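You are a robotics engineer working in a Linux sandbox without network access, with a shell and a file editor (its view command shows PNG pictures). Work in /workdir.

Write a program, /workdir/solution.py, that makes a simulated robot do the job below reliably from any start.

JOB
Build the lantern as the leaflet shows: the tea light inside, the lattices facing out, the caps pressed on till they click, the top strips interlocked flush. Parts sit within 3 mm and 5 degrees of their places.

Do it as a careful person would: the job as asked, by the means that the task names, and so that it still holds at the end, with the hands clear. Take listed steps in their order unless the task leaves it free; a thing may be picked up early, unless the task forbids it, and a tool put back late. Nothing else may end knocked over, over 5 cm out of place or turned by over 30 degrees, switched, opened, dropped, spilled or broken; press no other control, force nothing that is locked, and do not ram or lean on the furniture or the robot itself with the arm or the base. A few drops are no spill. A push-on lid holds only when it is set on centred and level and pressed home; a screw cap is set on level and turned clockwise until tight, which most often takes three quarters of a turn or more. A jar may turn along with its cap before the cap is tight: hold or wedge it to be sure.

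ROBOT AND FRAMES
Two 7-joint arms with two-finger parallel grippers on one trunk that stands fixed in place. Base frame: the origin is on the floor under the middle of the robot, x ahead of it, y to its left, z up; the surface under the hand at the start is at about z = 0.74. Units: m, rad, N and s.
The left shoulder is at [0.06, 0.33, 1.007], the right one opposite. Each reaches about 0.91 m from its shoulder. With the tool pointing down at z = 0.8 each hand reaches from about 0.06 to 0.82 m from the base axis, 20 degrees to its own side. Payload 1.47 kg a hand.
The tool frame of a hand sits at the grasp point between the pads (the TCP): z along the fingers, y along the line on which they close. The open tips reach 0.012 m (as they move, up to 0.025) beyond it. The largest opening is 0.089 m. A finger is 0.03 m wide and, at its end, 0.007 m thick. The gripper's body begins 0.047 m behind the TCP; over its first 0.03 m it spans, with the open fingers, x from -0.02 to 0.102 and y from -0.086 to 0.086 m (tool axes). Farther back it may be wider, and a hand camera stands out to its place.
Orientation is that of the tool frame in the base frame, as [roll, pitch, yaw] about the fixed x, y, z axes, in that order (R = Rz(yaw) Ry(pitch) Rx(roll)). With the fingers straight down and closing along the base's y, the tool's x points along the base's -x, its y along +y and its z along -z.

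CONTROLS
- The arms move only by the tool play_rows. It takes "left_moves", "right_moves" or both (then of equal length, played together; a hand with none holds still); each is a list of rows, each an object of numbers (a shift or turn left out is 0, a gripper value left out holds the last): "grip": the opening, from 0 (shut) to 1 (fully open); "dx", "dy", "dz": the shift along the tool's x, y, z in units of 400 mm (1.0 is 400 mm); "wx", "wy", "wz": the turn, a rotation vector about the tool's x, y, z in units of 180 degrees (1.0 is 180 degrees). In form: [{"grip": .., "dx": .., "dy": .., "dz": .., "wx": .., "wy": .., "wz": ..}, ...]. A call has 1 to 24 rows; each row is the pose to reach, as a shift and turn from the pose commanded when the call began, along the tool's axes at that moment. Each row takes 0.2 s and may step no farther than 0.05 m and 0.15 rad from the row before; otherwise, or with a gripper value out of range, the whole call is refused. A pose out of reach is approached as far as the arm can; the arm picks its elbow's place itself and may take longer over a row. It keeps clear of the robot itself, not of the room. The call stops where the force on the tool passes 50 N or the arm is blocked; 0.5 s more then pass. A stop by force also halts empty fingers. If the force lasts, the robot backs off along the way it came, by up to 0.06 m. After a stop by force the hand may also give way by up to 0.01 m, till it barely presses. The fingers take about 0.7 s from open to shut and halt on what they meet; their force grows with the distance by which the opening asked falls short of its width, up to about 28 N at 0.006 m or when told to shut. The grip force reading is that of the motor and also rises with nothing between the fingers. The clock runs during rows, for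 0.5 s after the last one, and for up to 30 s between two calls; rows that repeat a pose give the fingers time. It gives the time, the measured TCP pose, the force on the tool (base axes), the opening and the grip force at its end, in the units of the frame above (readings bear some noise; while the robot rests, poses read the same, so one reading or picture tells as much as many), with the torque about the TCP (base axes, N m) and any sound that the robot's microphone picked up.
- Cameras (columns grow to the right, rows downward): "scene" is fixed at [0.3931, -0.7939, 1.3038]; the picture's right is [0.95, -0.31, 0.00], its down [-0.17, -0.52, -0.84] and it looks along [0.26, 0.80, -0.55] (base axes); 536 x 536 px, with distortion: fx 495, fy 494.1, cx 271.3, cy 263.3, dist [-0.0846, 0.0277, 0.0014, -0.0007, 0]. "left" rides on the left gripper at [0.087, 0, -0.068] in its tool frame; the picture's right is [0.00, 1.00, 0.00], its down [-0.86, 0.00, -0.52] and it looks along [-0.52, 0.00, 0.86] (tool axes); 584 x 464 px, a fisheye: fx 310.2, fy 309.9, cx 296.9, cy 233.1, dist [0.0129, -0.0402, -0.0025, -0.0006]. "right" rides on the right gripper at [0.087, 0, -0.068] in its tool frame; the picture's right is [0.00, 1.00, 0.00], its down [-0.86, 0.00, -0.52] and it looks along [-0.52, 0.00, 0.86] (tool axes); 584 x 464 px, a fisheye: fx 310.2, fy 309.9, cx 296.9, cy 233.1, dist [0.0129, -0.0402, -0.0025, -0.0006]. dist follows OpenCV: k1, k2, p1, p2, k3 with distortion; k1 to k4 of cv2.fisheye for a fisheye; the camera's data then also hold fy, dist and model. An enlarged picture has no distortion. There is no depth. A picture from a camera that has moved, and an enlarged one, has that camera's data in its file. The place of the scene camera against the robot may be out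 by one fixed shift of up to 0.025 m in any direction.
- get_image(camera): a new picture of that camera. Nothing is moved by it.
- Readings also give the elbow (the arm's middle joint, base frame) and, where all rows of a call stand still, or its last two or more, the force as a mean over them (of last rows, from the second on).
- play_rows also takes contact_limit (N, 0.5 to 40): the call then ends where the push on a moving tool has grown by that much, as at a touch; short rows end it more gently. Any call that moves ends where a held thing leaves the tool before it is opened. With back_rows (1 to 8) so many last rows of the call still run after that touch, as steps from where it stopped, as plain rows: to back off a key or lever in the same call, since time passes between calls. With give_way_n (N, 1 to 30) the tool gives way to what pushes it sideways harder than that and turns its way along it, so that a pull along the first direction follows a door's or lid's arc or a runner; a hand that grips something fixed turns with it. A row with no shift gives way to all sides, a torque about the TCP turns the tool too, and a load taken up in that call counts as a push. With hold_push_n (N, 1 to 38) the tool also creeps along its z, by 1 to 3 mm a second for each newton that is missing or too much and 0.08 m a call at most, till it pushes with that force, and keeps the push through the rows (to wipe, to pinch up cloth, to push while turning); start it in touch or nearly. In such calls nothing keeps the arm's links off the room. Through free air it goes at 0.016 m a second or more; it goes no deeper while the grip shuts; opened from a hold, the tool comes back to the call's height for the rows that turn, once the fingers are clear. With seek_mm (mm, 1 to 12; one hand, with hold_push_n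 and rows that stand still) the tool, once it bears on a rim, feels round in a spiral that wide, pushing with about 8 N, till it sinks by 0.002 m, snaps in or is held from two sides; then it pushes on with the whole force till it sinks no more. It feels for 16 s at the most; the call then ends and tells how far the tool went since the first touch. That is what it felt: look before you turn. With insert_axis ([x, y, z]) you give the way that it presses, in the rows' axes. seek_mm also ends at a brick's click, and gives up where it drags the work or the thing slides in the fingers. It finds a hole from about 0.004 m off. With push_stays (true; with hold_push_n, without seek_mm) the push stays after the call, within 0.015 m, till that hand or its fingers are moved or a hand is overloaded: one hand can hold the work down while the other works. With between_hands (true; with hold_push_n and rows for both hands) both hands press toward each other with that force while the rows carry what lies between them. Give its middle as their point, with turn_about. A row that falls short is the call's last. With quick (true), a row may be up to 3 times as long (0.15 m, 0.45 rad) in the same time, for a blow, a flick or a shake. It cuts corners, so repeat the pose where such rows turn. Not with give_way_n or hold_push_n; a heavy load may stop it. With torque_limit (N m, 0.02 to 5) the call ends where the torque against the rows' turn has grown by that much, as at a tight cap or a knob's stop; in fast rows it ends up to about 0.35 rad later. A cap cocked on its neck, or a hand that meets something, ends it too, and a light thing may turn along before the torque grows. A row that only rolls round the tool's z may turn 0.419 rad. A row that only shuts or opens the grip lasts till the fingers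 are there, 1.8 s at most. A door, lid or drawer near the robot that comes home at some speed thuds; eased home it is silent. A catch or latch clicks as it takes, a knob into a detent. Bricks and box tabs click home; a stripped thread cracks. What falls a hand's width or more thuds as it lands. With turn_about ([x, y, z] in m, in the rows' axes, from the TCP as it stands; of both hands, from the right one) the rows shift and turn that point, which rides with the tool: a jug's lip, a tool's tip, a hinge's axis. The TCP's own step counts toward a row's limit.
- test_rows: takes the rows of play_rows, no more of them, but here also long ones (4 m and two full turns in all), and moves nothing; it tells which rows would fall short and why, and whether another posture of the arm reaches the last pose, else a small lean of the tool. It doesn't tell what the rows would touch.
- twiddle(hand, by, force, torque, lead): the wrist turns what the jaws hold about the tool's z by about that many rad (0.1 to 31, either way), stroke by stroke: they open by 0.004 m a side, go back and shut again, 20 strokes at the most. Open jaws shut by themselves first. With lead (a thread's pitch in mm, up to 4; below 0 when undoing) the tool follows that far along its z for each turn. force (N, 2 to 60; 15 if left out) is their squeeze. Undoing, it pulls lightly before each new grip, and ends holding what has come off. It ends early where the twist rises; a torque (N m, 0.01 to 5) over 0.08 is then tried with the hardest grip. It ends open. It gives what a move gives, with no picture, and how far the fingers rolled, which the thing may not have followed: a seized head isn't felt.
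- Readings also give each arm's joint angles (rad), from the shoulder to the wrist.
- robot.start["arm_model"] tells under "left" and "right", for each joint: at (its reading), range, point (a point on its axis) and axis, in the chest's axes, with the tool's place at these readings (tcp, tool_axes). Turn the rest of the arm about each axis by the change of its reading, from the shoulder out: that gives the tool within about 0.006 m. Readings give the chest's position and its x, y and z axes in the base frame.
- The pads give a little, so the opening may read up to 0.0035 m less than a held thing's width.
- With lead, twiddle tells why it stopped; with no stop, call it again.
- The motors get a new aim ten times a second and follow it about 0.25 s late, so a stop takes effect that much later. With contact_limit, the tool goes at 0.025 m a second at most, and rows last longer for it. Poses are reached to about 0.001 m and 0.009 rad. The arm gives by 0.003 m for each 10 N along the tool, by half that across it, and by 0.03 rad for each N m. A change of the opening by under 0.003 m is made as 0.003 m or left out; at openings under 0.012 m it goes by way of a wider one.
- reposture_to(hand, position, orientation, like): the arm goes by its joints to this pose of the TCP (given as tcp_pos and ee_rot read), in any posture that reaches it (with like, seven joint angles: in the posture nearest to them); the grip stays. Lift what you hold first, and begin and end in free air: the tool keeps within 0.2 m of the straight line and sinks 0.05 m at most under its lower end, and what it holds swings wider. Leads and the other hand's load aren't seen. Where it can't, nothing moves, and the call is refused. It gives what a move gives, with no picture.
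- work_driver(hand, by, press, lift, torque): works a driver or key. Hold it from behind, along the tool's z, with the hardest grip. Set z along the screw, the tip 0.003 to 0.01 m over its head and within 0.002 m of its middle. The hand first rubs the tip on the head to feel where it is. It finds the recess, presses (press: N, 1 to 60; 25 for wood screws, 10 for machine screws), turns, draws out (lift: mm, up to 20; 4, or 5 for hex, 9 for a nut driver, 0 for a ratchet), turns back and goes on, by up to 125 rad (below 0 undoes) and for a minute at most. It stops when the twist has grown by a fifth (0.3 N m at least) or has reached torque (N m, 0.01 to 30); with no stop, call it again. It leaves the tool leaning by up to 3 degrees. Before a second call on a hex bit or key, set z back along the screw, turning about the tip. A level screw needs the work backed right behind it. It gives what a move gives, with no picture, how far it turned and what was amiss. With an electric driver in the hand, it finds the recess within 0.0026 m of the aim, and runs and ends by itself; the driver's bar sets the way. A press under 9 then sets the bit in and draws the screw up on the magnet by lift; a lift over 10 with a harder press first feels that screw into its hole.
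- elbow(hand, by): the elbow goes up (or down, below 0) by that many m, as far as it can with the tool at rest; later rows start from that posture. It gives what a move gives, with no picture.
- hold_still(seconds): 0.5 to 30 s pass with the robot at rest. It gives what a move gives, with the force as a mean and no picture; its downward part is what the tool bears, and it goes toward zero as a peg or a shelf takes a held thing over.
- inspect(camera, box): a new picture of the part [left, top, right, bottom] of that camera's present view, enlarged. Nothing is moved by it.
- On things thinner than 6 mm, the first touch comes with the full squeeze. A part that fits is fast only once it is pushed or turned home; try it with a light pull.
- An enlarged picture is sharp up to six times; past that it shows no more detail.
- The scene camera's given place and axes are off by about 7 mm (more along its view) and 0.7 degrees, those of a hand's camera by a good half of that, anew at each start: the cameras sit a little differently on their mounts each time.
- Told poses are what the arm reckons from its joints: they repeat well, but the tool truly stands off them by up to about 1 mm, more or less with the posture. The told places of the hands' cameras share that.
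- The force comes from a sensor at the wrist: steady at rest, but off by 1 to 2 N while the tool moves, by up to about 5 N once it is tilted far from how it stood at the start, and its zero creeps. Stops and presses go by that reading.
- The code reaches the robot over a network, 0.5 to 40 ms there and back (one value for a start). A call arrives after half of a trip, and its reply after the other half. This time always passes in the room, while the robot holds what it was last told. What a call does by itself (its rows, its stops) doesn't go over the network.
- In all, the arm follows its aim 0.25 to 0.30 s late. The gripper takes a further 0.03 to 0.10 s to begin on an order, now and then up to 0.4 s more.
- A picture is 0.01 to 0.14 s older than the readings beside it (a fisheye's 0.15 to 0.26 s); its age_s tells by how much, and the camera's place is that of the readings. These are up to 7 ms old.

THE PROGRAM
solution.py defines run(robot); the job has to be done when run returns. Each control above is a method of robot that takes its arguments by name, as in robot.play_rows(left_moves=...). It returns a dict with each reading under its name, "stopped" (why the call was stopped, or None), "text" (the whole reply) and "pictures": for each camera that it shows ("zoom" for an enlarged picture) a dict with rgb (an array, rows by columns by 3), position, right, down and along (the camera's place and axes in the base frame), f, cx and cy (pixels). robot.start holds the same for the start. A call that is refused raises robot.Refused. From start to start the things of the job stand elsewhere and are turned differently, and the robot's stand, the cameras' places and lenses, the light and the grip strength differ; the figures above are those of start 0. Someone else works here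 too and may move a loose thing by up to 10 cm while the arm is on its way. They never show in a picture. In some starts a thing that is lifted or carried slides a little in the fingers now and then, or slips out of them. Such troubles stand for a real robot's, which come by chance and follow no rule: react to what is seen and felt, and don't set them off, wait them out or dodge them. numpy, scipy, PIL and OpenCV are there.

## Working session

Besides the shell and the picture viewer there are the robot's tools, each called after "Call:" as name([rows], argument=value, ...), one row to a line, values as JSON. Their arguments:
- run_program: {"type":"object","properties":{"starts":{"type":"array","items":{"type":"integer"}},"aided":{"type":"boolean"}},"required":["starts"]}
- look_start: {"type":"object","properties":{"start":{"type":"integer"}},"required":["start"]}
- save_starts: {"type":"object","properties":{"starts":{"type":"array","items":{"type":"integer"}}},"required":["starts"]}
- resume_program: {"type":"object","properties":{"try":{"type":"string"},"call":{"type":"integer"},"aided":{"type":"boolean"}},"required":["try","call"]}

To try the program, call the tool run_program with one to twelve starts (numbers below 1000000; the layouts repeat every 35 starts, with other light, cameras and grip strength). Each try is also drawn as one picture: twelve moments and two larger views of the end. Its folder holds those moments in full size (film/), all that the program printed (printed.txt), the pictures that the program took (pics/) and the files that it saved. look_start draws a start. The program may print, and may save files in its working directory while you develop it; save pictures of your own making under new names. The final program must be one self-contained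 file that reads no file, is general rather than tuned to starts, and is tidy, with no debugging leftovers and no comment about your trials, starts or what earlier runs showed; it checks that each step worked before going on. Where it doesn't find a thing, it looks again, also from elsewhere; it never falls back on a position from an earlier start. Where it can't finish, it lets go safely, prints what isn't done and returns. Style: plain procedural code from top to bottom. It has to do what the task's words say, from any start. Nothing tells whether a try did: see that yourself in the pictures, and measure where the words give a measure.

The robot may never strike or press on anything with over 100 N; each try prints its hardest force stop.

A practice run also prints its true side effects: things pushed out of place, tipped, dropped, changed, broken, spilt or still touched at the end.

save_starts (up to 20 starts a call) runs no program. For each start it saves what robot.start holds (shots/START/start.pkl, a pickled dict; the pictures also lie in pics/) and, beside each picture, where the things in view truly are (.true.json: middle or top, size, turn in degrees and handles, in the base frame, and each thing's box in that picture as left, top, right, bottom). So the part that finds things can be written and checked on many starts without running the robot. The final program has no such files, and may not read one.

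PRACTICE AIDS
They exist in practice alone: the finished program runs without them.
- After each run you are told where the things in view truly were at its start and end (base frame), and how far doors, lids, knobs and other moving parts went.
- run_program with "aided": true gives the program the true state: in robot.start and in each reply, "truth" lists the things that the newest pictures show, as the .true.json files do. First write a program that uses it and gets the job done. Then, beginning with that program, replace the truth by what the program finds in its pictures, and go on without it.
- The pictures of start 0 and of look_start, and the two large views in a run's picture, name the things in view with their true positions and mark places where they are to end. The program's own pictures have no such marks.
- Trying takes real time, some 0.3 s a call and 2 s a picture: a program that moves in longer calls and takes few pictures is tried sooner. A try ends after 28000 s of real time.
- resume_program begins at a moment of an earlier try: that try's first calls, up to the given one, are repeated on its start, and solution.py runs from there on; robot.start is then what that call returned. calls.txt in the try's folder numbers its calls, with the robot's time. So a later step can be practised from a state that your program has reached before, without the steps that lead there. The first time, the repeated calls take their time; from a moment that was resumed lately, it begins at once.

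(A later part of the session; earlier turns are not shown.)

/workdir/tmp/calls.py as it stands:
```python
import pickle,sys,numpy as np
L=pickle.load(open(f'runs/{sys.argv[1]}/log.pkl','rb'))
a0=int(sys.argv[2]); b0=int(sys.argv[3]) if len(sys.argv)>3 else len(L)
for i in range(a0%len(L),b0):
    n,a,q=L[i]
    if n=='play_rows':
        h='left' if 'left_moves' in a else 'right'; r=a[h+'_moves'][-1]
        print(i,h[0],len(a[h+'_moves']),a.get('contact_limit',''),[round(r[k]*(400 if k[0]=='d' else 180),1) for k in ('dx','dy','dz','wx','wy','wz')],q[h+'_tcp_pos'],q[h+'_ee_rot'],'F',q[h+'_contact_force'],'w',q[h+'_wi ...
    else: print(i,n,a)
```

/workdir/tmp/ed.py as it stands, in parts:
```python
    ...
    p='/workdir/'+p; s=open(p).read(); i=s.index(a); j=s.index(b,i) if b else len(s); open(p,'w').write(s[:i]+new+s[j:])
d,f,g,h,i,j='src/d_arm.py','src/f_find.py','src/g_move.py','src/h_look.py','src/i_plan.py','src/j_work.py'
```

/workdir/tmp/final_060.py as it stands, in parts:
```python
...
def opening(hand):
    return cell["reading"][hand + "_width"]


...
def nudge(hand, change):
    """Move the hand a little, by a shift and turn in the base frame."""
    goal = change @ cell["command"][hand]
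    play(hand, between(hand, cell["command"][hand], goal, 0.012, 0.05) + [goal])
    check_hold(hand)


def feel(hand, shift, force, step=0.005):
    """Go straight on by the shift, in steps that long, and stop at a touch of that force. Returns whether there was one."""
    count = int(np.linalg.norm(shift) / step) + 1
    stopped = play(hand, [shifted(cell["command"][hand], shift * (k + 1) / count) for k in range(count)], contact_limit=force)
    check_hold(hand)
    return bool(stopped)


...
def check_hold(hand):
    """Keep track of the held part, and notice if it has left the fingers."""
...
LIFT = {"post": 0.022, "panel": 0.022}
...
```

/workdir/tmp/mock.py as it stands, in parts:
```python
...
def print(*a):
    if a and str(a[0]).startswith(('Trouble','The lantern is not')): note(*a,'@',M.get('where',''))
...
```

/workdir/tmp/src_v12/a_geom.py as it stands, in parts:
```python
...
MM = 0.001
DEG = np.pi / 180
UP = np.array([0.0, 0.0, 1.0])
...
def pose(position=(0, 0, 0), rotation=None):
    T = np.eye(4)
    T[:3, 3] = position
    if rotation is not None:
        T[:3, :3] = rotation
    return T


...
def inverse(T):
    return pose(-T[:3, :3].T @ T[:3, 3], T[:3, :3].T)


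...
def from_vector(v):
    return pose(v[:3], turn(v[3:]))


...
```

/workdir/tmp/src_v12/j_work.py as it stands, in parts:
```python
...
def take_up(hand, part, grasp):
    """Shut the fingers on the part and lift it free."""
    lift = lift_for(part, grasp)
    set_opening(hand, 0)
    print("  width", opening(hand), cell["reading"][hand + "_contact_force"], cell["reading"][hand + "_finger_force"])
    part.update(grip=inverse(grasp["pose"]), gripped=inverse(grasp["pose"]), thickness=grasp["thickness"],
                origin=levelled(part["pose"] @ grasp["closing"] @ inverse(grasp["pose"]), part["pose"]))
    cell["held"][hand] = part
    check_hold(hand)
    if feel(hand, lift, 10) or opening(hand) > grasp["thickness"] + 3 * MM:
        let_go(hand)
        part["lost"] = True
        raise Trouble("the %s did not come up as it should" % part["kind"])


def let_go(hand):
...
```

```bash
cd /workdir && sed -n 104,112p runs/061_start875022/trace.txt; sed -n 188,198p runs/061_start875022/trace.txt; python tmp/calls.py 061_start875022 300 322 | cut -c1-220; ls runs/062_start875022/pics
```

```text
  seat 0.95 [-0.41 -0.33 -0.44 -0.06 -0.04 -0.28]
== call 173 step t=341 wall=328
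    #28 panel m=0.83 [-0.05 -2.58 -0.83 -0.02 -0.04 -0.06]
    #28 panel m=0.83 [-0.05 -0.92 -1.01  5.98 -0.04 -0.06]
  width 0.0059 [1.8, -0.2, -0.3] 27.2
panel left 3
    #29 lantern m=0.92 [ 0.95  0.17 -0.68  0.15 -0.05 -0.22]
    #29 lantern m=0.84 [ 0.13 -0.05 -0.04  0.04  0.01 -0.48]
    #29 panel m=0.99 [-0.63  0.79 -0.67  0.05 -0.35  0.02]
  seat 1.0 [ 0.07 -0.04  0.07  0.05  0.02  0.34]
== call 246 step t=463 wall=489
    #48 panel m=0.54 [-0.2  -4.29 -0.69  0.11  0.12 -5.8 ]
    #48 panel m=0.90 [-0.78  3.02  0.33 11.26 -0.06 -0.09]
== call 248 step t=468 wall=494
    #49 panel m=0.83 [ 1.56  0.07 -0.55 -0.09  0.05  0.02]
    #49 panel m=0.83 [ 1.56  1.7  -0.46  5.91  0.04  0.03]
  width 0.0059 [-1.6, -0.1, -0.2] 26.9
panel left 1
    #50 lantern m=0.92 [-0.3   1.8  -0.76  0.01 -0.11  0.08]
    #50 lantern m=0.88 [ 0.11  0.4   0.05  0.02 -0.01  0.23]
300 r 24  [211.6, 72.8, 93.8, 19.7, -9.6, -127.1] [0.6881, -0.1654, 0.9613] [3.108, 0.028, 1.784] F [0.2, 0.0, 0.5] w 0.0335  
301 r 9  [-23.3, 13.5, 153.3, 1.7, 1.8, -17.5] [0.7114, -0.188, 0.809] [3.138, -0.002, 2.092] F [0.2, 0.3, 0.6] w 0.0335  
302 inspect {'camera': 'right', 'box': [220, 175, 360, 315]}
303 r 2  [-1.7, 1.6, 8.6, 0.2, -0.1, -0.1] [0.7142, -0.1886, 0.8009] [-3.137, 0.0, 2.093] F [0.0, 0.3, 0.6] w 0.0335  
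304 r 7 5 [0.0, 0.1, 30.0, 0.0, 0.0, 0.0] [0.7141, -0.1887, 0.7716] [-3.137, 0.0, 2.093] F [0.4, 0.2, 0.6] w 0.0335  
305 r 1  [0.0, 0.0, 0.0, 0.0, 0.0, 0.0] [0.7141, -0.1888, 0.7715] [-3.138, 0.0, 2.093] F [0.2, 0.0, 0.5] w 0.0199  
306 r 3 10 [-0.0, -0.0, -10.0, 0.0, 0.0, 0.0] [0.7139, -0.1891, 0.781] [-3.138, 0.0, 2.093] F [0.6, 0.1, 0.3] w 0.0199  
307 r 24  [360.0, -50.7, -173.1, -0.0, 0.2, 100.9] [0.4903, 0.0986, 0.9532] [3.14, 0.0, 0.335] F [0.4, -0.1, 0.8] w 0.0199  
308 inspect {'camera': 'right', 'box': [184, 142, 407, 365]}
309 r 2  [-1.9, 1.0, 3.0, 0.0, 0.0, 0.0] [0.4885, 0.097, 0.95] [3.14, 0.0, 0.335] F [0.3, 0.3, 0.2] w 0.0199  
310 r 1 3 [-0.0, -0.0, 0.2, 0.0, 0.0, 0.0] [0.4885, 0.0969, 0.9499] [3.14, 0.002, 0.335] F [0.4, 0.2, 0.4] w 0.0199  
311 inspect {'camera': 'right', 'box': [181, 134, 412, 364]}
312 r 2  [0.3, 0.2, -0.3, 0.0, 0.0, 0.0] [0.4885, 0.0969, 0.95] [3.14, 0.002, 0.335] F [0.3, 0.3, 0.4] w 0.0199  
313 r 12 3 [-0.0, -0.0, 23.2, 0.0, 0.0, 0.0] [0.4891, 0.097, 0.9335] [3.14, 0.002, 0.335] F [0.3, -0.2, 1.0] w 0.0199  ["stopped in row 11 (right hand): the force on the tool changed by as much as was asked; the commande
314 r 2  [0.0, 0.0, -1.5, 0.0, 0.0, 0.0] [0.4892, 0.0966, 0.935] [3.14, 0.0, 0.335] F [0.7, -0.3, 0.0] w 0.0199  
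315 r 1  [0.0, 0.0, 0.0, 0.0, 0.0, 0.0] [0.4891, 0.0965, 0.935] [3.14, 0.0, 0.335] F [0.6, -0.1, -0.1] w 0.0339  
316 r 5  [-0.0, -0.0, -40.0, 0.0, 0.0, 0.0] [0.4887, 0.0964, 0.9754] [3.14, 0.0, 0.333] F [0.6, 0.3, 0.5] w 0.0339  
317 inspect {'camera': 'right', 'box': [195, 124, 395, 324]}
318 r 22  [-37.1, 535.6, 164.3, 4.9, 9.2, -55.7] [0.6297, -0.4216, 0.8114] [-3.14, -0.173, 1.311] F [0.2, 0.0, 0.6] w 0.0339  
319 inspect {'camera': 'right', 'box': [220, 177, 360, 317]}
320 r 2  [0.4, 2.0, 8.9, -0.1, 0.1, 0.1] [0.6326, -0.4207, 0.8034] [-3.14, -0.173, 1.311] F [0.1, 0.1, 0.5] w 0.0339  
321 r 7 5 [-0.0, -0.0, 30.0, 0.0, 0.0, 0.0] [0.6338, -0.416, 0.7734] [-3.14, -0.173, 1.309] F [-0.1, 0.1, 0.7] w 0.0339  
300_left.json
300_left.png
301_zoom.json
301_zoom.png
```

View /workdir/tmp/v.png

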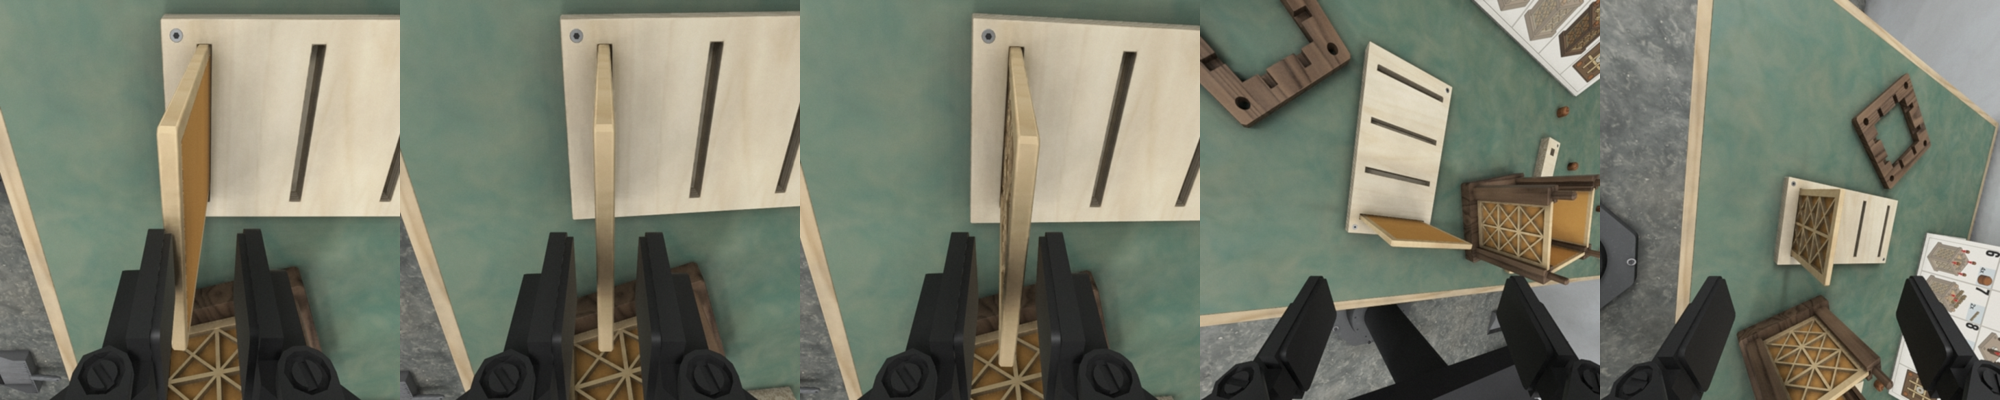

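```bash
cd /workdir && cat > solution.py <<'E'
def run(robot):
    def show(r): print([r[k] for k in ("left_tcp_pos","left_ee_rot","left_contact_force","left_moment","stopped")])
    show(robot.start)
    show(robot.play_rows(left_moves=[dict(wx=0.0085),dict(wx=0.017)],turn_about=[0,0,0.101]))
    show(robot.play_rows(left_moves=[dict(dz=-0.0044*k/0.4) for k in range(1,6)],contact_limit=3))
E
```

```text
(no output)
```

Call:
resume_program(try="060_start875022", call=260)

```text
start 875022: the program ran to its end; ended at 505 s after 2 calls; force stops 0; side effects: lamp panel is still touched; picture: runs/063_start875022/film.png
truly, at the start (base frame, m): lantern base middle [0.699, 0.078, 0.751], turned -79.0 degrees; battery tea light middle [0.463, 0.26, 0.76], turned 122.0 degrees; grooved post middle [0.52, -0.07, 0.826], turned -180.0 degrees; lattice panel middle [0.53, 0.28, 0.806], turned -90.0 degrees; notched strip middle [0.534, 0.17, 0.748], turned 2.0 degrees; grooved post middle [0.585, -0.07, 0.826], turned 90.0 degrees; lattice panel middle [0.59, 0.28, 0.806], turned -90.0 degrees; notched strip middle [0.483, -0.004, 0.748], turned -1.0 degrees; grooved post middle [0.65, -0.07, 0.826], turned 90.0 degrees; lattice panel middle [0.65, 0.28, 0.806], turned -90.0 degrees; notched strip middle [0.569, -0.23, 0.748], turned -90.0 degrees; grooved post middle [0.715, -0.07, 0.826], turned -180.0 degrees; lattice panel middle [0.71, 0.28, 0.806], turned -90.0 degrees; notched strip middle [0.657, -0.234, 0.748], turned -89.0 degrees; lantern top frame middle [0.703, 0.457, 0.747], turned 49.0 degrees; cherry cap middle [0.584, 0.051, 0.749], turned -162.0 degrees
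truly, at the end (base frame, m): lantern base middle [0.559, 0.063, 0.751], turned -71.0 degrees; battery tea light middle [0.559, 0.063, 0.776], turned 170.0 degrees; grooved post middle [0.593, 0.133, 0.83], turned -160.0 degrees; lattice panel middle [0.528, 0.281, 0.828], turned -90.0 degrees; notched strip middle [0.501, -0.172, 0.748], turned -135.0 degrees; grooved post middle [0.628, 0.029, 0.83], turned 108.0 degrees; lattice panel middle [0.576, 0.011, 0.824], turned 19.0 degrees; notched strip middle [0.442, -0.072, 0.748], turned -90.0 degrees; grooved post middle [0.524, -0.007, 0.83], turned 19.0 degrees; lattice panel middle [0.541, 0.115, 0.824], turned -161.0 degrees; notched strip middle [0.569, -0.23, 0.748], turned -90.0 degrees; grooved post middle [0.489, 0.098, 0.83], turned -71.0 degrees; lattice panel middle [0.506, 0.046, 0.824], turned -72.0 degrees; notched strip middle [0.657, -0.234, 0.748], turned -89.0 degrees; lantern top frame middle [0.703, 0.457, 0.747], turned 49.0 degrees; cherry cap middle [0.441, -0.17, 0.749], turned 168.0 degrees
[[0.5211, 0.2814, 0.8535], [3.053, 0.0, 1.572], [0.0, -0.6, -0.1], [0.07, 0.04, -0.04], None]
[[0.5274, 0.2812, 0.8537], [3.112, 0.0, 1.571], [-0.4, -0.7, -0.4], [0.1, 0.07, 0.0], None]
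[[0.5269, 0.2812, 0.8753], [3.109, 0.0, 1.571], [0.3, -0.5, -0.6], [0.05, 0.04, -0.01], None]
```

```bash
cd /workdir && python - <<'E'
p='src/j_work.py'; s=open(p).read()
old='''    check_hold(hand)
    if feel(hand, lift, 10) or opening(hand) > grasp["thickness"] + 3 * MM:
'''
new='''    check_hold(hand)
    lean, foot = part["pose"][2, 1], part["pose"] @ pose(UP * 0.008)
    if part["kind"] == "panel" and foot[2, 2] > np.cos(10 * DEG) and abs(lean) > 3.5 * DEG:  # Leaning that far, it would jam in its slot.
        nudge(hand, foot @ from_vector(np.array([0, 0, 0, -0.6 * lean, 0, 0])) @ inverse(foot))
        lift = LIFT["panel"] * part["pose"][:3, 2]
    if feel(hand, lift, 10) or opening(hand) > grasp["thickness"] + 3 * MM:
'''
assert old in s; s=s.replace(old,new); open(p,'w').write(s)
E
sed -n 1,74p src/a_geom.py | grep -n -A4 "def from_vector\|def pose\|def to_vector"; python tmp/final.py; cp solution.py tmp/final_064.py; rm -rf tmp/src_v12; cp -r src tmp/src_v12; diff tmp/final_060.py solution.py; python tmp/mock.py src 1,2,3
```

```text
17:def pose(position=(0, 0, 0), rotation=None):
18-    T = np.eye(4)
19-    T[:3, 3] = position
20-    if rotation is not None:
21-        T[:3, :3] = rotation
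--
47:def from_vector(v):
48-    return pose(v[:3], turn(v[3:]))
49-
50-
51:def to_vector(T):
52-    return np.r_[T[:3, 3], Rotation.from_matrix(T[:3, :3]).as_rotvec()]
53-
54-
55-def near(A, B, shift, angle):
2528 lines; longest 169
1447a1448,1451
>     lean, foot = part["pose"][2, 1], part["pose"] @ pose(UP * 0.008)
>     if part["kind"] == "panel" and foot[2, 2] > np.cos(10 * DEG) and abs(lean) > 3.5 * DEG:  # Leaning that far, it would jam in its slot.
>         nudge(hand, foot @ from_vector(np.array([0, 0, 0, -0.6 * lean, 0, 0])) @ inverse(foot))
>         lift = LIFT["panel"] * part["pose"][:3, 2]
1 L1 ok rows 2132 calls 268 cpu 5 | moved light [0.475 0.235] [0.45  0.194] | Trouble: the light is not where it was @ base
2 L2 ok rows 2160 calls 265 cpu 6 | moved cap [0.794 0.05 ] [ 0.801 -0.003] | Trouble: the cap is not where it was @ cap
3 L3 ok rows 2155 calls 263 cpu 4 | moved base [0.549 0.04 ] [0.603 0.021] | Trouble: the lantern is not where it was @ light
```

Call:
run_program(starts=[875022,910034,910022,910002,910003,910004,910005,910007,910011,910013,910014,910019])

```text
start 875022: the program ran to its end; ended at 830 s after 474 calls; force stops 0; side effects: none; picture: runs/064_start875022/film.png
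truly, at the start (base frame, m): lantern base middle [0.699, 0.078, 0.751], turned -79.0 degrees; battery tea light middle [0.463, 0.26, 0.76], turned 122.0 degrees; grooved post middle [0.52, -0.07, 0.826], turned -180.0 degrees; lattice panel middle [0.53, 0.28, 0.806], turned -90.0 degrees; notched strip middle [0.534, 0.17, 0.748], turned 2.0 degrees; grooved post middle [0.585, -0.07, 0.826], turned 90.0 degrees; lattice panel middle [0.59, 0.28, 0.806], turned -90.0 degrees; notched strip middle [0.483, -0.004, 0.748], turned -1.0 degrees; grooved post middle [0.65, -0.07, 0.826], turned 90.0 degrees; lattice panel middle [0.65, 0.28, 0.806], turned -90.0 degrees; notched strip middle [0.569, -0.23, 0.748], turned -90.0 degrees; grooved post middle [0.715, -0.07, 0.826], turned -180.0 degrees; lattice panel middle [0.71, 0.28, 0.806], turned -90.0 degrees; notched strip middle [0.657, -0.234, 0.748], turned -89.0 degrees; lantern top frame middle [0.703, 0.457, 0.747], turned 49.0 degrees; cherry cap middle [0.584, 0.051, 0.749], turned -162.0 degrees
truly, at the end (base frame, m): lantern base middle [0.559, 0.064, 0.751], turned -71.0 degrees; battery tea light middle [0.56, 0.065, 0.776], turned 170.0 degrees; grooved post middle [0.594, 0.134, 0.83], turned -161.0 degrees; lattice panel middle [0.612, 0.082, 0.824], turned 109.0 degrees; notched strip middle [0.553, 0.084, 0.901], turned 19.0 degrees; grooved post middle [0.63, 0.03, 0.83], turned 109.0 degrees; lattice panel middle [0.578, 0.012, 0.824], turned 19.0 degrees; notched strip middle [0.567, 0.044, 0.901], turned 19.0 degrees; grooved post middle [0.526, -0.006, 0.83], turned 19.0 degrees; lattice panel middle [0.542, 0.117, 0.824], turned -161.0 degrees; notched strip middle [0.58, 0.071,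 0.901], turned -71.0 degrees; grooved post middle [0.49, 0.098, 0.83], turned -71.0 degrees; lattice panel middle [0.508, 0.046, 0.824], turned -71.0 degrees; notched strip middle [0.54, 0.058, 0.901], turned -71.0 degrees; lantern top frame middle [0.56, 0.064, 0.894], turned 19.0 degrees; cherry cap middle [0.594, 0.134, 0.911], turned -174.0 degrees
The lantern is built.

start 910034: the program ran to its end; ended at 797 s after 463 calls; force stops 0; side effects: none; picture: runs/064_start910034/film.png
truly, at the start (base frame, m): 
truly, at the end (base frame, m): lantern base middle [0.581, 0.134, 0.751], turned -29.0 degrees; battery tea light middle [0.581, 0.134, 0.776], turned 53.0 degrees; grooved post middle [0.656, 0.156, 0.83], turned 151.0 degrees; lattice panel middle [0.63, 0.107, 0.824], turned 61.0 degrees; notched strip middle [0.592, 0.153, 0.901], turned 151.0 degrees; grooved post middle [0.507, 0.112, 0.83], turned -29.0 degrees; lattice panel middle [0.608, 0.182, 0.824], turned 151.0 degrees; notched strip middle [0.572, 0.116, 0.901], turned 151.0 degrees; grooved post middle [0.603, 0.059, 0.83], turned 62.0 degrees; lattice panel middle [0.555, 0.085, 0.824], turned -29.0 degrees; notched strip middle [0.564, 0.145, 0.901], turned 61.0 degrees; grooved post middle [0.56, 0.209, 0.83], turned -119.0 degrees; lattice panel middle [0.533, 0.161, 0.824], turned -119.0 degrees; notched strip middle [0.601, 0.124, 0.901], turned 61.0 degrees; lantern top frame middle [0.582, 0.134, 0.894], turned -119.0 degrees; cherry cap middle [0.56, 0.209, 0.911], turned 125.0 degrees
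The lantern is built.

start 910022: the program ran to its end; ended at 810 s after 469 calls; force stops 0; side effects: none; picture: runs/064_start910022/film.png
truly, at the start (base frame, m): lantern base middle [0.699, 0.078, 0.751], turned -79.0 degrees; battery tea light middle [0.463, 0.26, 0.76], turned 122.0 degrees; grooved post middle [0.52, -0.07, 0.826], turned -180.0 degrees; lattice panel middle [0.53, 0.28, 0.806], turned -90.0 degrees; notched strip middle [0.534, 0.17, 0.748], turned 2.0 degrees; grooved post middle [0.585, -0.07, 0.826], turned 90.0 degrees; lattice panel middle [0.59, 0.28, 0.806], turned -90.0 degrees; notched strip middle [0.483, -0.004, 0.748], turned -1.0 degrees; grooved post middle [0.65, -0.07, 0.826], turned 90.0 degrees; lattice panel middle [0.65, 0.28, 0.806], turned -90.0 degrees; notched strip middle [0.569, -0.23, 0.748], turned -90.0 degrees; grooved post middle [0.715, -0.07, 0.826], turned -180.0 degrees; lattice panel middle [0.71, 0.28, 0.806], turned -90.0 degrees; notched strip middle [0.657, -0.234, 0.748], turned -89.0 degrees; lantern top frame middle [0.703, 0.457, 0.747], turned 49.0 degrees; cherry cap middle [0.584, 0.051, 0.749], turned -162.0 degrees
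truly, at the end (base frame, m): lantern base middle [0.563, 0.068, 0.751], turned -67.0 degrees; battery tea light middle [0.563, 0.068, 0.776], turned 55.0 degrees; grooved post middle [0.593, 0.14, 0.83], turned -157.0 degrees; lattice panel middle [0.614, 0.088, 0.824], turned 112.0 degrees; notched strip middle [0.571, 0.049, 0.901], turned 22.0 degrees; grooved post middle [0.635, 0.038, 0.83], turned 113.0 degrees; lattice panel middle [0.585, 0.017, 0.824], turned 23.0 degrees; notched strip middle [0.555, 0.087, 0.901], turned 23.0 degrees; grooved post middle [0.533, -0.004, 0.83], turned 23.0 degrees; lattice panel middle [0.543, 0.118, 0.824], turned -157.0 degrees; notched strip middle [0.583, 0.076, 0.901], turned -68.0 degrees; grooved post middle [0.491, 0.097, 0.83], turned -67.0 degrees; lattice panel middle [0.513, 0.046, 0.824], turned -67.0 degrees; notched strip middle [0.544, 0.06, 0.901], turned 113.0 degrees; lantern top frame middle [0.563, 0.068, 0.894], turned 23.0 degrees; cherry cap middle [0.593, 0.14, 0.911], turned 11.0 degrees
The lantern is built.

start 910002: the program ran to its end; ended at 740 s after 434 calls; force stops 0; side effects: none; picture: runs/064_start910002/film.png
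truly, at the start (base frame, m): 
truly, at the end (base frame, m): lantern base middle [0.459, 0.178, 0.751], turned -89.0 degrees; battery tea light middle [0.46, 0.178, 0.776], turned -77.0 degrees; grooved post middle [0.403, 0.231, 0.83], turned -89.0 degrees; lattice panel middle [0.515, 0.178, 0.824], turned 91.0 degrees; notched strip middle [0.46, 0.156, 0.901], turned -179.0 degrees; grooved post middle [0.513, 0.234, 0.83], turned -179.0 degrees; lattice panel middle [0.459, 0.233, 0.824], turned -179.0 degrees; notched strip middle [0.459, 0.198, 0.901], turned -179.0 degrees; grooved post middle [0.405, 0.121, 0.83], turned 1.0 degrees; lattice panel middle [0.46, 0.123, 0.824], turned 1.0 degrees; notched strip middle [0.438, 0.177, 0.901], turned -89.0 degrees; grooved post middle [0.515, 0.124, 0.83], turned 90.0 degrees; lattice panel middle [0.404, 0.176, 0.824], turned -89.0 degrees; notched strip middle [0.48, 0.178, 0.901], turned 91.0 degrees; lantern top frame middle [0.459, 0.178, 0.894], turned -89.0 degrees; cherry cap middle [0.405, 0.121, 0.911], turned 116.0 degrees
The lantern is built.

start 910003: the program ran to its end; ended at 910 s after 481 calls; force stops 0; side effects: none; picture: runs/064_start910003/film.png
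truly, at the start (base frame, m): 
truly, at the end (base frame, m): lantern base middle [0.549, 0.04, 0.751], turned 94.0 degrees; battery tea light middle [0.549, 0.039, 0.776], turned -31.0 degrees; grooved post middle [0.6, 0.098, 0.83], turned -176.0 degrees; lattice panel middle [0.604, 0.043, 0.824], turned 93.0 degrees; notched strip middle [0.57, 0.041, 0.901], turned 94.0 degrees; grooved post middle [0.497, -0.019, 0.83], turned 4.0 degrees; lattice panel middle [0.553, -0.015, 0.824], turned 3.0 degrees; notched strip middle [0.529, 0.038, 0.901], turned -86.0 degrees; grooved post middle [0.607, -0.012, 0.83], turned 94.0 degrees; lattice panel middle [0.546, 0.095, 0.824], turned -176.0 degrees; notched strip middle [0.548, 0.06, 0.901], turned 4.0 degrees; grooved post middle [0.491, 0.091, 0.83], turned -86.0 degrees; lattice panel middle [0.494, 0.036, 0.824], turned -86.0 degrees; notched strip middle [0.551, 0.019, 0.901], turned -176.0 degrees; lantern top frame middle [0.549, 0.039, 0.894], turned 94.0 degrees; cherry cap middle [0.607, -0.012, 0.911], turned -171.0 degrees
Trouble: the light is not where it was
The lantern is built.

start 910004: the program ran to its end; ended at 854 s after 471 calls; force stops 0; side effects: none; picture: runs/064_start910004/film.png
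truly, at the start (base frame, m): 
truly, at the end (base frame, m): lantern base middle [0.519, 0.115, 0.751], turned 68.0 degrees; battery tea light middle [0.519, 0.115, 0.776], turned 130.0 degrees; grooved post middle [0.549, 0.043, 0.83], turned 68.0 degrees; lattice panel middle [0.541, 0.165, 0.824], turned 158.0 degrees; notched strip middle [0.527, 0.134, 0.901], turned -22.0 degrees; grooved post middle [0.447, 0.085, 0.83], turned -22.0 degrees; lattice panel middle [0.57, 0.093, 0.824], turned 68.0 degrees; notched strip middle [0.512, 0.095, 0.901], turned -22.0 degrees; grooved post middle [0.591, 0.144, 0.83], turned 158.0 degrees; lattice panel middle [0.468, 0.136, 0.824], turned -112.0 degrees; notched strip middle [0.5, 0.123, 0.901], turned -112.0 degrees; grooved post middle [0.489, 0.186, 0.83], turned -112.0 degrees; lattice panel middle [0.499, 0.064, 0.824], turned -22.0 degrees; notched strip middle [0.539, 0.107, 0.901], turned -112.0 degrees; lantern top frame middle [0.519, 0.115, 0.894], turned 158.0 degrees; cherry cap middle [0.489, 0.186, 0.911], turned 47.0 degrees
Trouble: the cap is not where it was
The lantern is built.

start 910005: the program ran to its end; ended at 787 s after 433 calls; force stops 0; side effects: none; picture: runs/064_start910005/film.png
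truly, at the start (base frame, m): 
truly, at the end (base frame, m): lantern base middle [0.554, 0.069, 0.751], turned -104.0 degrees; battery tea light middle [0.555, 0.069, 0.776], turned -157.0 degrees; grooved post middle [0.621, 0.109, 0.83], turned 166.0 degrees; lattice panel middle [0.608, 0.055, 0.824], turned 76.0 degrees; notched strip middle [0.535, 0.074, 0.901], turned 76.0 degrees; grooved post middle [0.594, 0.002, 0.83], turned 75.0 degrees; lattice panel middle [0.568, 0.122, 0.824], turned 166.0 degrees; notched strip middle [0.575, 0.064, 0.901], turned 76.0 degrees; grooved post middle [0.488, 0.029, 0.83], turned -14.0 degrees; lattice panel middle [0.541, 0.016, 0.824], turned -14.0 degrees; notched strip middle [0.56, 0.089, 0.901], turned 165.0 degrees; grooved post middle [0.515, 0.136, 0.83], turned -104.0 degrees; lattice panel middle [0.501, 0.083, 0.824], turned -104.0 degrees; notched strip middle [0.55, 0.048, 0.901], turned 165.0 degrees; lantern top frame middle [0.555, 0.069, 0.894], turned 166.0 degrees; cherry cap middle [0.594, 0.002, 0.912], turned -116.0 degrees
The lantern is built.

start 910007: the program ran to its end; ended at 806 s after 457 calls; force stops 0; side effects: none; picture: runs/064_start910007/film.png
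truly, at the start (base frame, m): 
truly, at the end (base frame, m): lantern base middle [0.517, 0.12, 0.751], turned -107.0 degrees; battery tea light middle [0.518, 0.12, 0.776], turned 56.0 degrees; grooved post middle [0.586, 0.156, 0.83], turned 163.0 degrees; lattice panel middle [0.534, 0.172, 0.824], turned 163.0 degrees; notched strip middle [0.524, 0.14, 0.901], turned 163.0 degrees; grooved post middle [0.449, 0.083, 0.83], turned -17.0 degrees; lattice panel middle [0.57, 0.104, 0.824], turned 73.0 degrees; notched strip middle [0.511, 0.1, 0.901], turned 163.0 degrees; grooved post middle [0.554, 0.051, 0.83], turned 73.0 degrees; lattice panel middle [0.465, 0.136, 0.824], turned -107.0 degrees; notched strip middle [0.538, 0.114, 0.901], turned -107.0 degrees; grooved post middle [0.481, 0.188, 0.83], turned -107.0 degrees; lattice panel middle [0.502, 0.067, 0.824], turned -17.0 degrees; notched strip middle [0.498, 0.127, 0.901], turned -107.0 degrees; lantern top frame middle [0.518, 0.12, 0.894], turned -107.0 degrees; cherry cap middle [0.481, 0.188, 0.911], turned 134.0 degrees
The lantern is built.

start 910011: the program ran to its end; ended at 691 s after 404 calls; force stops 0; side effects: none; picture: runs/064_start910011/film.png
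truly, at the start (base frame, m): 
truly, at the end (base frame, m): lantern base middle [0.468, 0.158, 0.751], turned 98.0 degrees; battery tea light middle [0.468, 0.158, 0.776], turned 19.0 degrees; grooved post middle [0.515, 0.22, 0.83], turned -172.0 degrees; lattice panel middle [0.523, 0.165, 0.824], turned 98.0 degrees; notched strip middle [0.489, 0.161, 0.901], turned -82.0 degrees; grooved post middle [0.421, 0.096, 0.83], turned 8.0 degrees; lattice panel middle [0.461, 0.212, 0.824], turned -172.0 degrees; notched strip middle [0.448, 0.155, 0.901], turned 98.0 degrees; grooved post middle [0.53, 0.111, 0.83], turned 98.0 degrees; lattice panel middle [0.476, 0.103, 0.824], turned 8.0 degrees; notched strip middle [0.466, 0.179, 0.901], turned -172.0 degrees; grooved post middle [0.406, 0.205, 0.83], turned -82.0 degrees; lattice panel middle [0.414, 0.15, 0.824], turned -82.0 degrees; notched strip middle [0.472, 0.138, 0.901], turned 8.0 degrees; lantern top frame middle [0.469, 0.158, 0.894], turned 98.0 degrees; cherry cap middle [0.421, 0.096, 0.911], turned 126.0 degrees
The lantern is built.

start 910013: the program ran to its end; ended at 736 s after 427 calls; force stops 0; side effects: none; picture: runs/064_start910013/film.png
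truly, at the start (base frame, m): 
truly, at the end (base frame, m): lantern base middle [0.512, 0.121, 0.751], turned -59.0 degrees; battery tea light middle [0.513, 0.12, 0.776], turned 102.0 degrees; grooved post middle [0.531, 0.196, 0.83], turned -149.0 degrees; lattice panel middle [0.56, 0.149, 0.824], turned 121.0 degrees; notched strip middle [0.495, 0.11, 0.901], turned -59.0 degrees; grooved post middle [0.494, 0.045, 0.83], turned 31.0 degrees; lattice panel middle [0.484, 0.168, 0.824], turned -149.0 degrees; notched strip middle [0.531, 0.132, 0.901], turned -59.0 degrees; grooved post middle [0.588, 0.102, 0.83], turned 122.0 degrees; lattice panel middle [0.542, 0.073, 0.824], turned 31.0 degrees; notched strip middle [0.525, 0.103, 0.901], turned 31.0 degrees; grooved post middle [0.437, 0.139, 0.83], turned -59.0 degrees; lattice panel middle [0.466, 0.092, 0.824], turned -59.0 degrees; notched strip middle [0.503, 0.139, 0.901], turned -148.0 degrees; lantern top frame middle [0.513, 0.121, 0.894], turned -59.0 degrees; cherry cap middle [0.437, 0.139, 0.911], turned -87.0 degrees
The lantern is built.

start 910014: the program ran to its end; ended at 723 s after 417 calls; force stops 0; side effects: none; picture: runs/064_start910014/film.png
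truly, at the start (base frame, m): 
truly, at the end (base frame, m): lantern base middle [0.543, 0.116, 0.751], turned -84.0 degrees; battery tea light middle [0.543, 0.117, 0.776], turned -111.0 degrees; grooved post middle [0.591, 0.177, 0.83], turned -174.0 degrees; lattice panel middle [0.598, 0.122, 0.824], turned 96.0 degrees; notched strip middle [0.546, 0.096, 0.901], turned -173.0 degrees; grooved post middle [0.604, 0.068, 0.83], turned 96.0 degrees; lattice panel middle [0.549, 0.062, 0.824], turned 6.0 degrees; notched strip middle [0.541, 0.138, 0.901], turned -173.0 degrees; grooved post middle [0.494, 0.056, 0.83], turned 6.0 degrees; lattice panel middle [0.488, 0.11, 0.824], turned -84.0 degrees; notched strip middle [0.523, 0.114, 0.901], turned -84.0 degrees; grooved post middle [0.482, 0.165, 0.83], turned -84.0 degrees; lattice panel middle [0.537, 0.172, 0.824], turned -174.0 degrees; notched strip middle [0.564, 0.119, 0.901], turned -84.0 degrees; lantern top frame middle [0.543, 0.117, 0.894], turned 6.0 degrees; cherry cap middle [0.494, 0.056, 0.911], turned 171.0 degrees
The lantern is built.

start 910019: the program ran to its end; ended at 708 s after 417 calls; force stops 0; side effects: none; picture: runs/064_start910019/film.png
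truly, at the start (base frame, m): lantern base middle [0.563, 0.086, 0.751], turned -81.0 degrees; battery tea light middle [0.735, 0.239, 0.76], turned -144.0 degrees; grooved post middle [0.47, -0.07, 0.826], turned -180.0 degrees; lattice panel middle [0.48, 0.28, 0.806], turned -90.0 degrees; notched strip middle [0.464, -0.303, 0.748], turned 19.0 degrees; grooved post middle [0.535, -0.07, 0.826], turned 90.0 degrees; lattice panel middle [0.54, 0.28, 0.806], turned -90.0 degrees; notched strip middle [0.696, 0.066, 0.748], turned 121.0 degrees; grooved post middle [0.6, -0.07, 0.826], turned 90.0 degrees; lattice panel middle [0.6, 0.28, 0.806], turned -90.0 degrees; notched strip middle [0.558, -0.206, 0.748], turned -92.0 degrees; grooved post middle [0.665, -0.07, 0.826], turned -180.0 degrees; lattice panel middle [0.66, 0.28, 0.806], turned -90.0 degrees; notched strip middle [0.739, -0.14, 0.748], turned -83.0 degrees; lantern top frame middle [0.473, 0.46, 0.747], turned 146.0 degrees; cherry cap middle [0.84, -0.241, 0.749], turned 121.0 degrees
truly, at the end (base frame, m): lantern base middle [0.551, 0.078, 0.751], turned -79.0 degrees; battery tea light middle [0.551, 0.077, 0.776], turned -163.0 degrees; grooved post middle [0.595, 0.142, 0.83], turned -169.0 degrees; lattice panel middle [0.605, 0.088, 0.824], turned 100.0 degrees; notched strip middle [0.555, 0.057, 0.901], turned 10.0 degrees; grooved post middle [0.615, 0.034, 0.83], turned 101.0 degrees; lattice panel middle [0.562, 0.024, 0.824], turned 11.0 degrees; notched strip middle [0.547, 0.098, 0.901], turned -169.0 degrees; grooved post middle [0.507, 0.013, 0.83], turned 11.0 degrees; lattice panel middle [0.541, 0.132, 0.824], turned -169.0 degrees; notched strip middle [0.572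, 0.081, 0.901], turned -79.0 degrees; grooved post middle [0.487, 0.122, 0.83], turned -79.0 degrees; lattice panel middle [0.497, 0.067, 0.824], turned -79.0 degrees; notched strip middle [0.531, 0.074, 0.901], turned 101.0 degrees; lantern top frame middle [0.551, 0.078, 0.894], turned -169.0 degrees; cherry cap middle [0.507, 0.013, 0.911], turned 70.0 degrees
The lantern is built.
```

```bash
cd /workdir && cat > tmp/ends.py <<'E'
import sys,glob
from PIL import Image, ImageDraw
ds=sorted(glob.glob('runs/%s_start*'%sys.argv[1])); S=400
o=Image.new('RGB',(4*S,S*((len(ds)+3)//4)))
for k,d in enumerate(ds):
    f=sorted(glob.glob(d+'/pics/*_zoom.png'))[-1]; im=Image.open(f).convert('RGB').resize((S,S)); ImageDraw.Draw(im).text((4,4),d.split('start')[-1],fill=(255,255,0)); o.paste(im,(k%4*S,k//4*S))
o.save('tmp/v.png')
E
python tmp/ends.py 064
```

```text
(no output)
```

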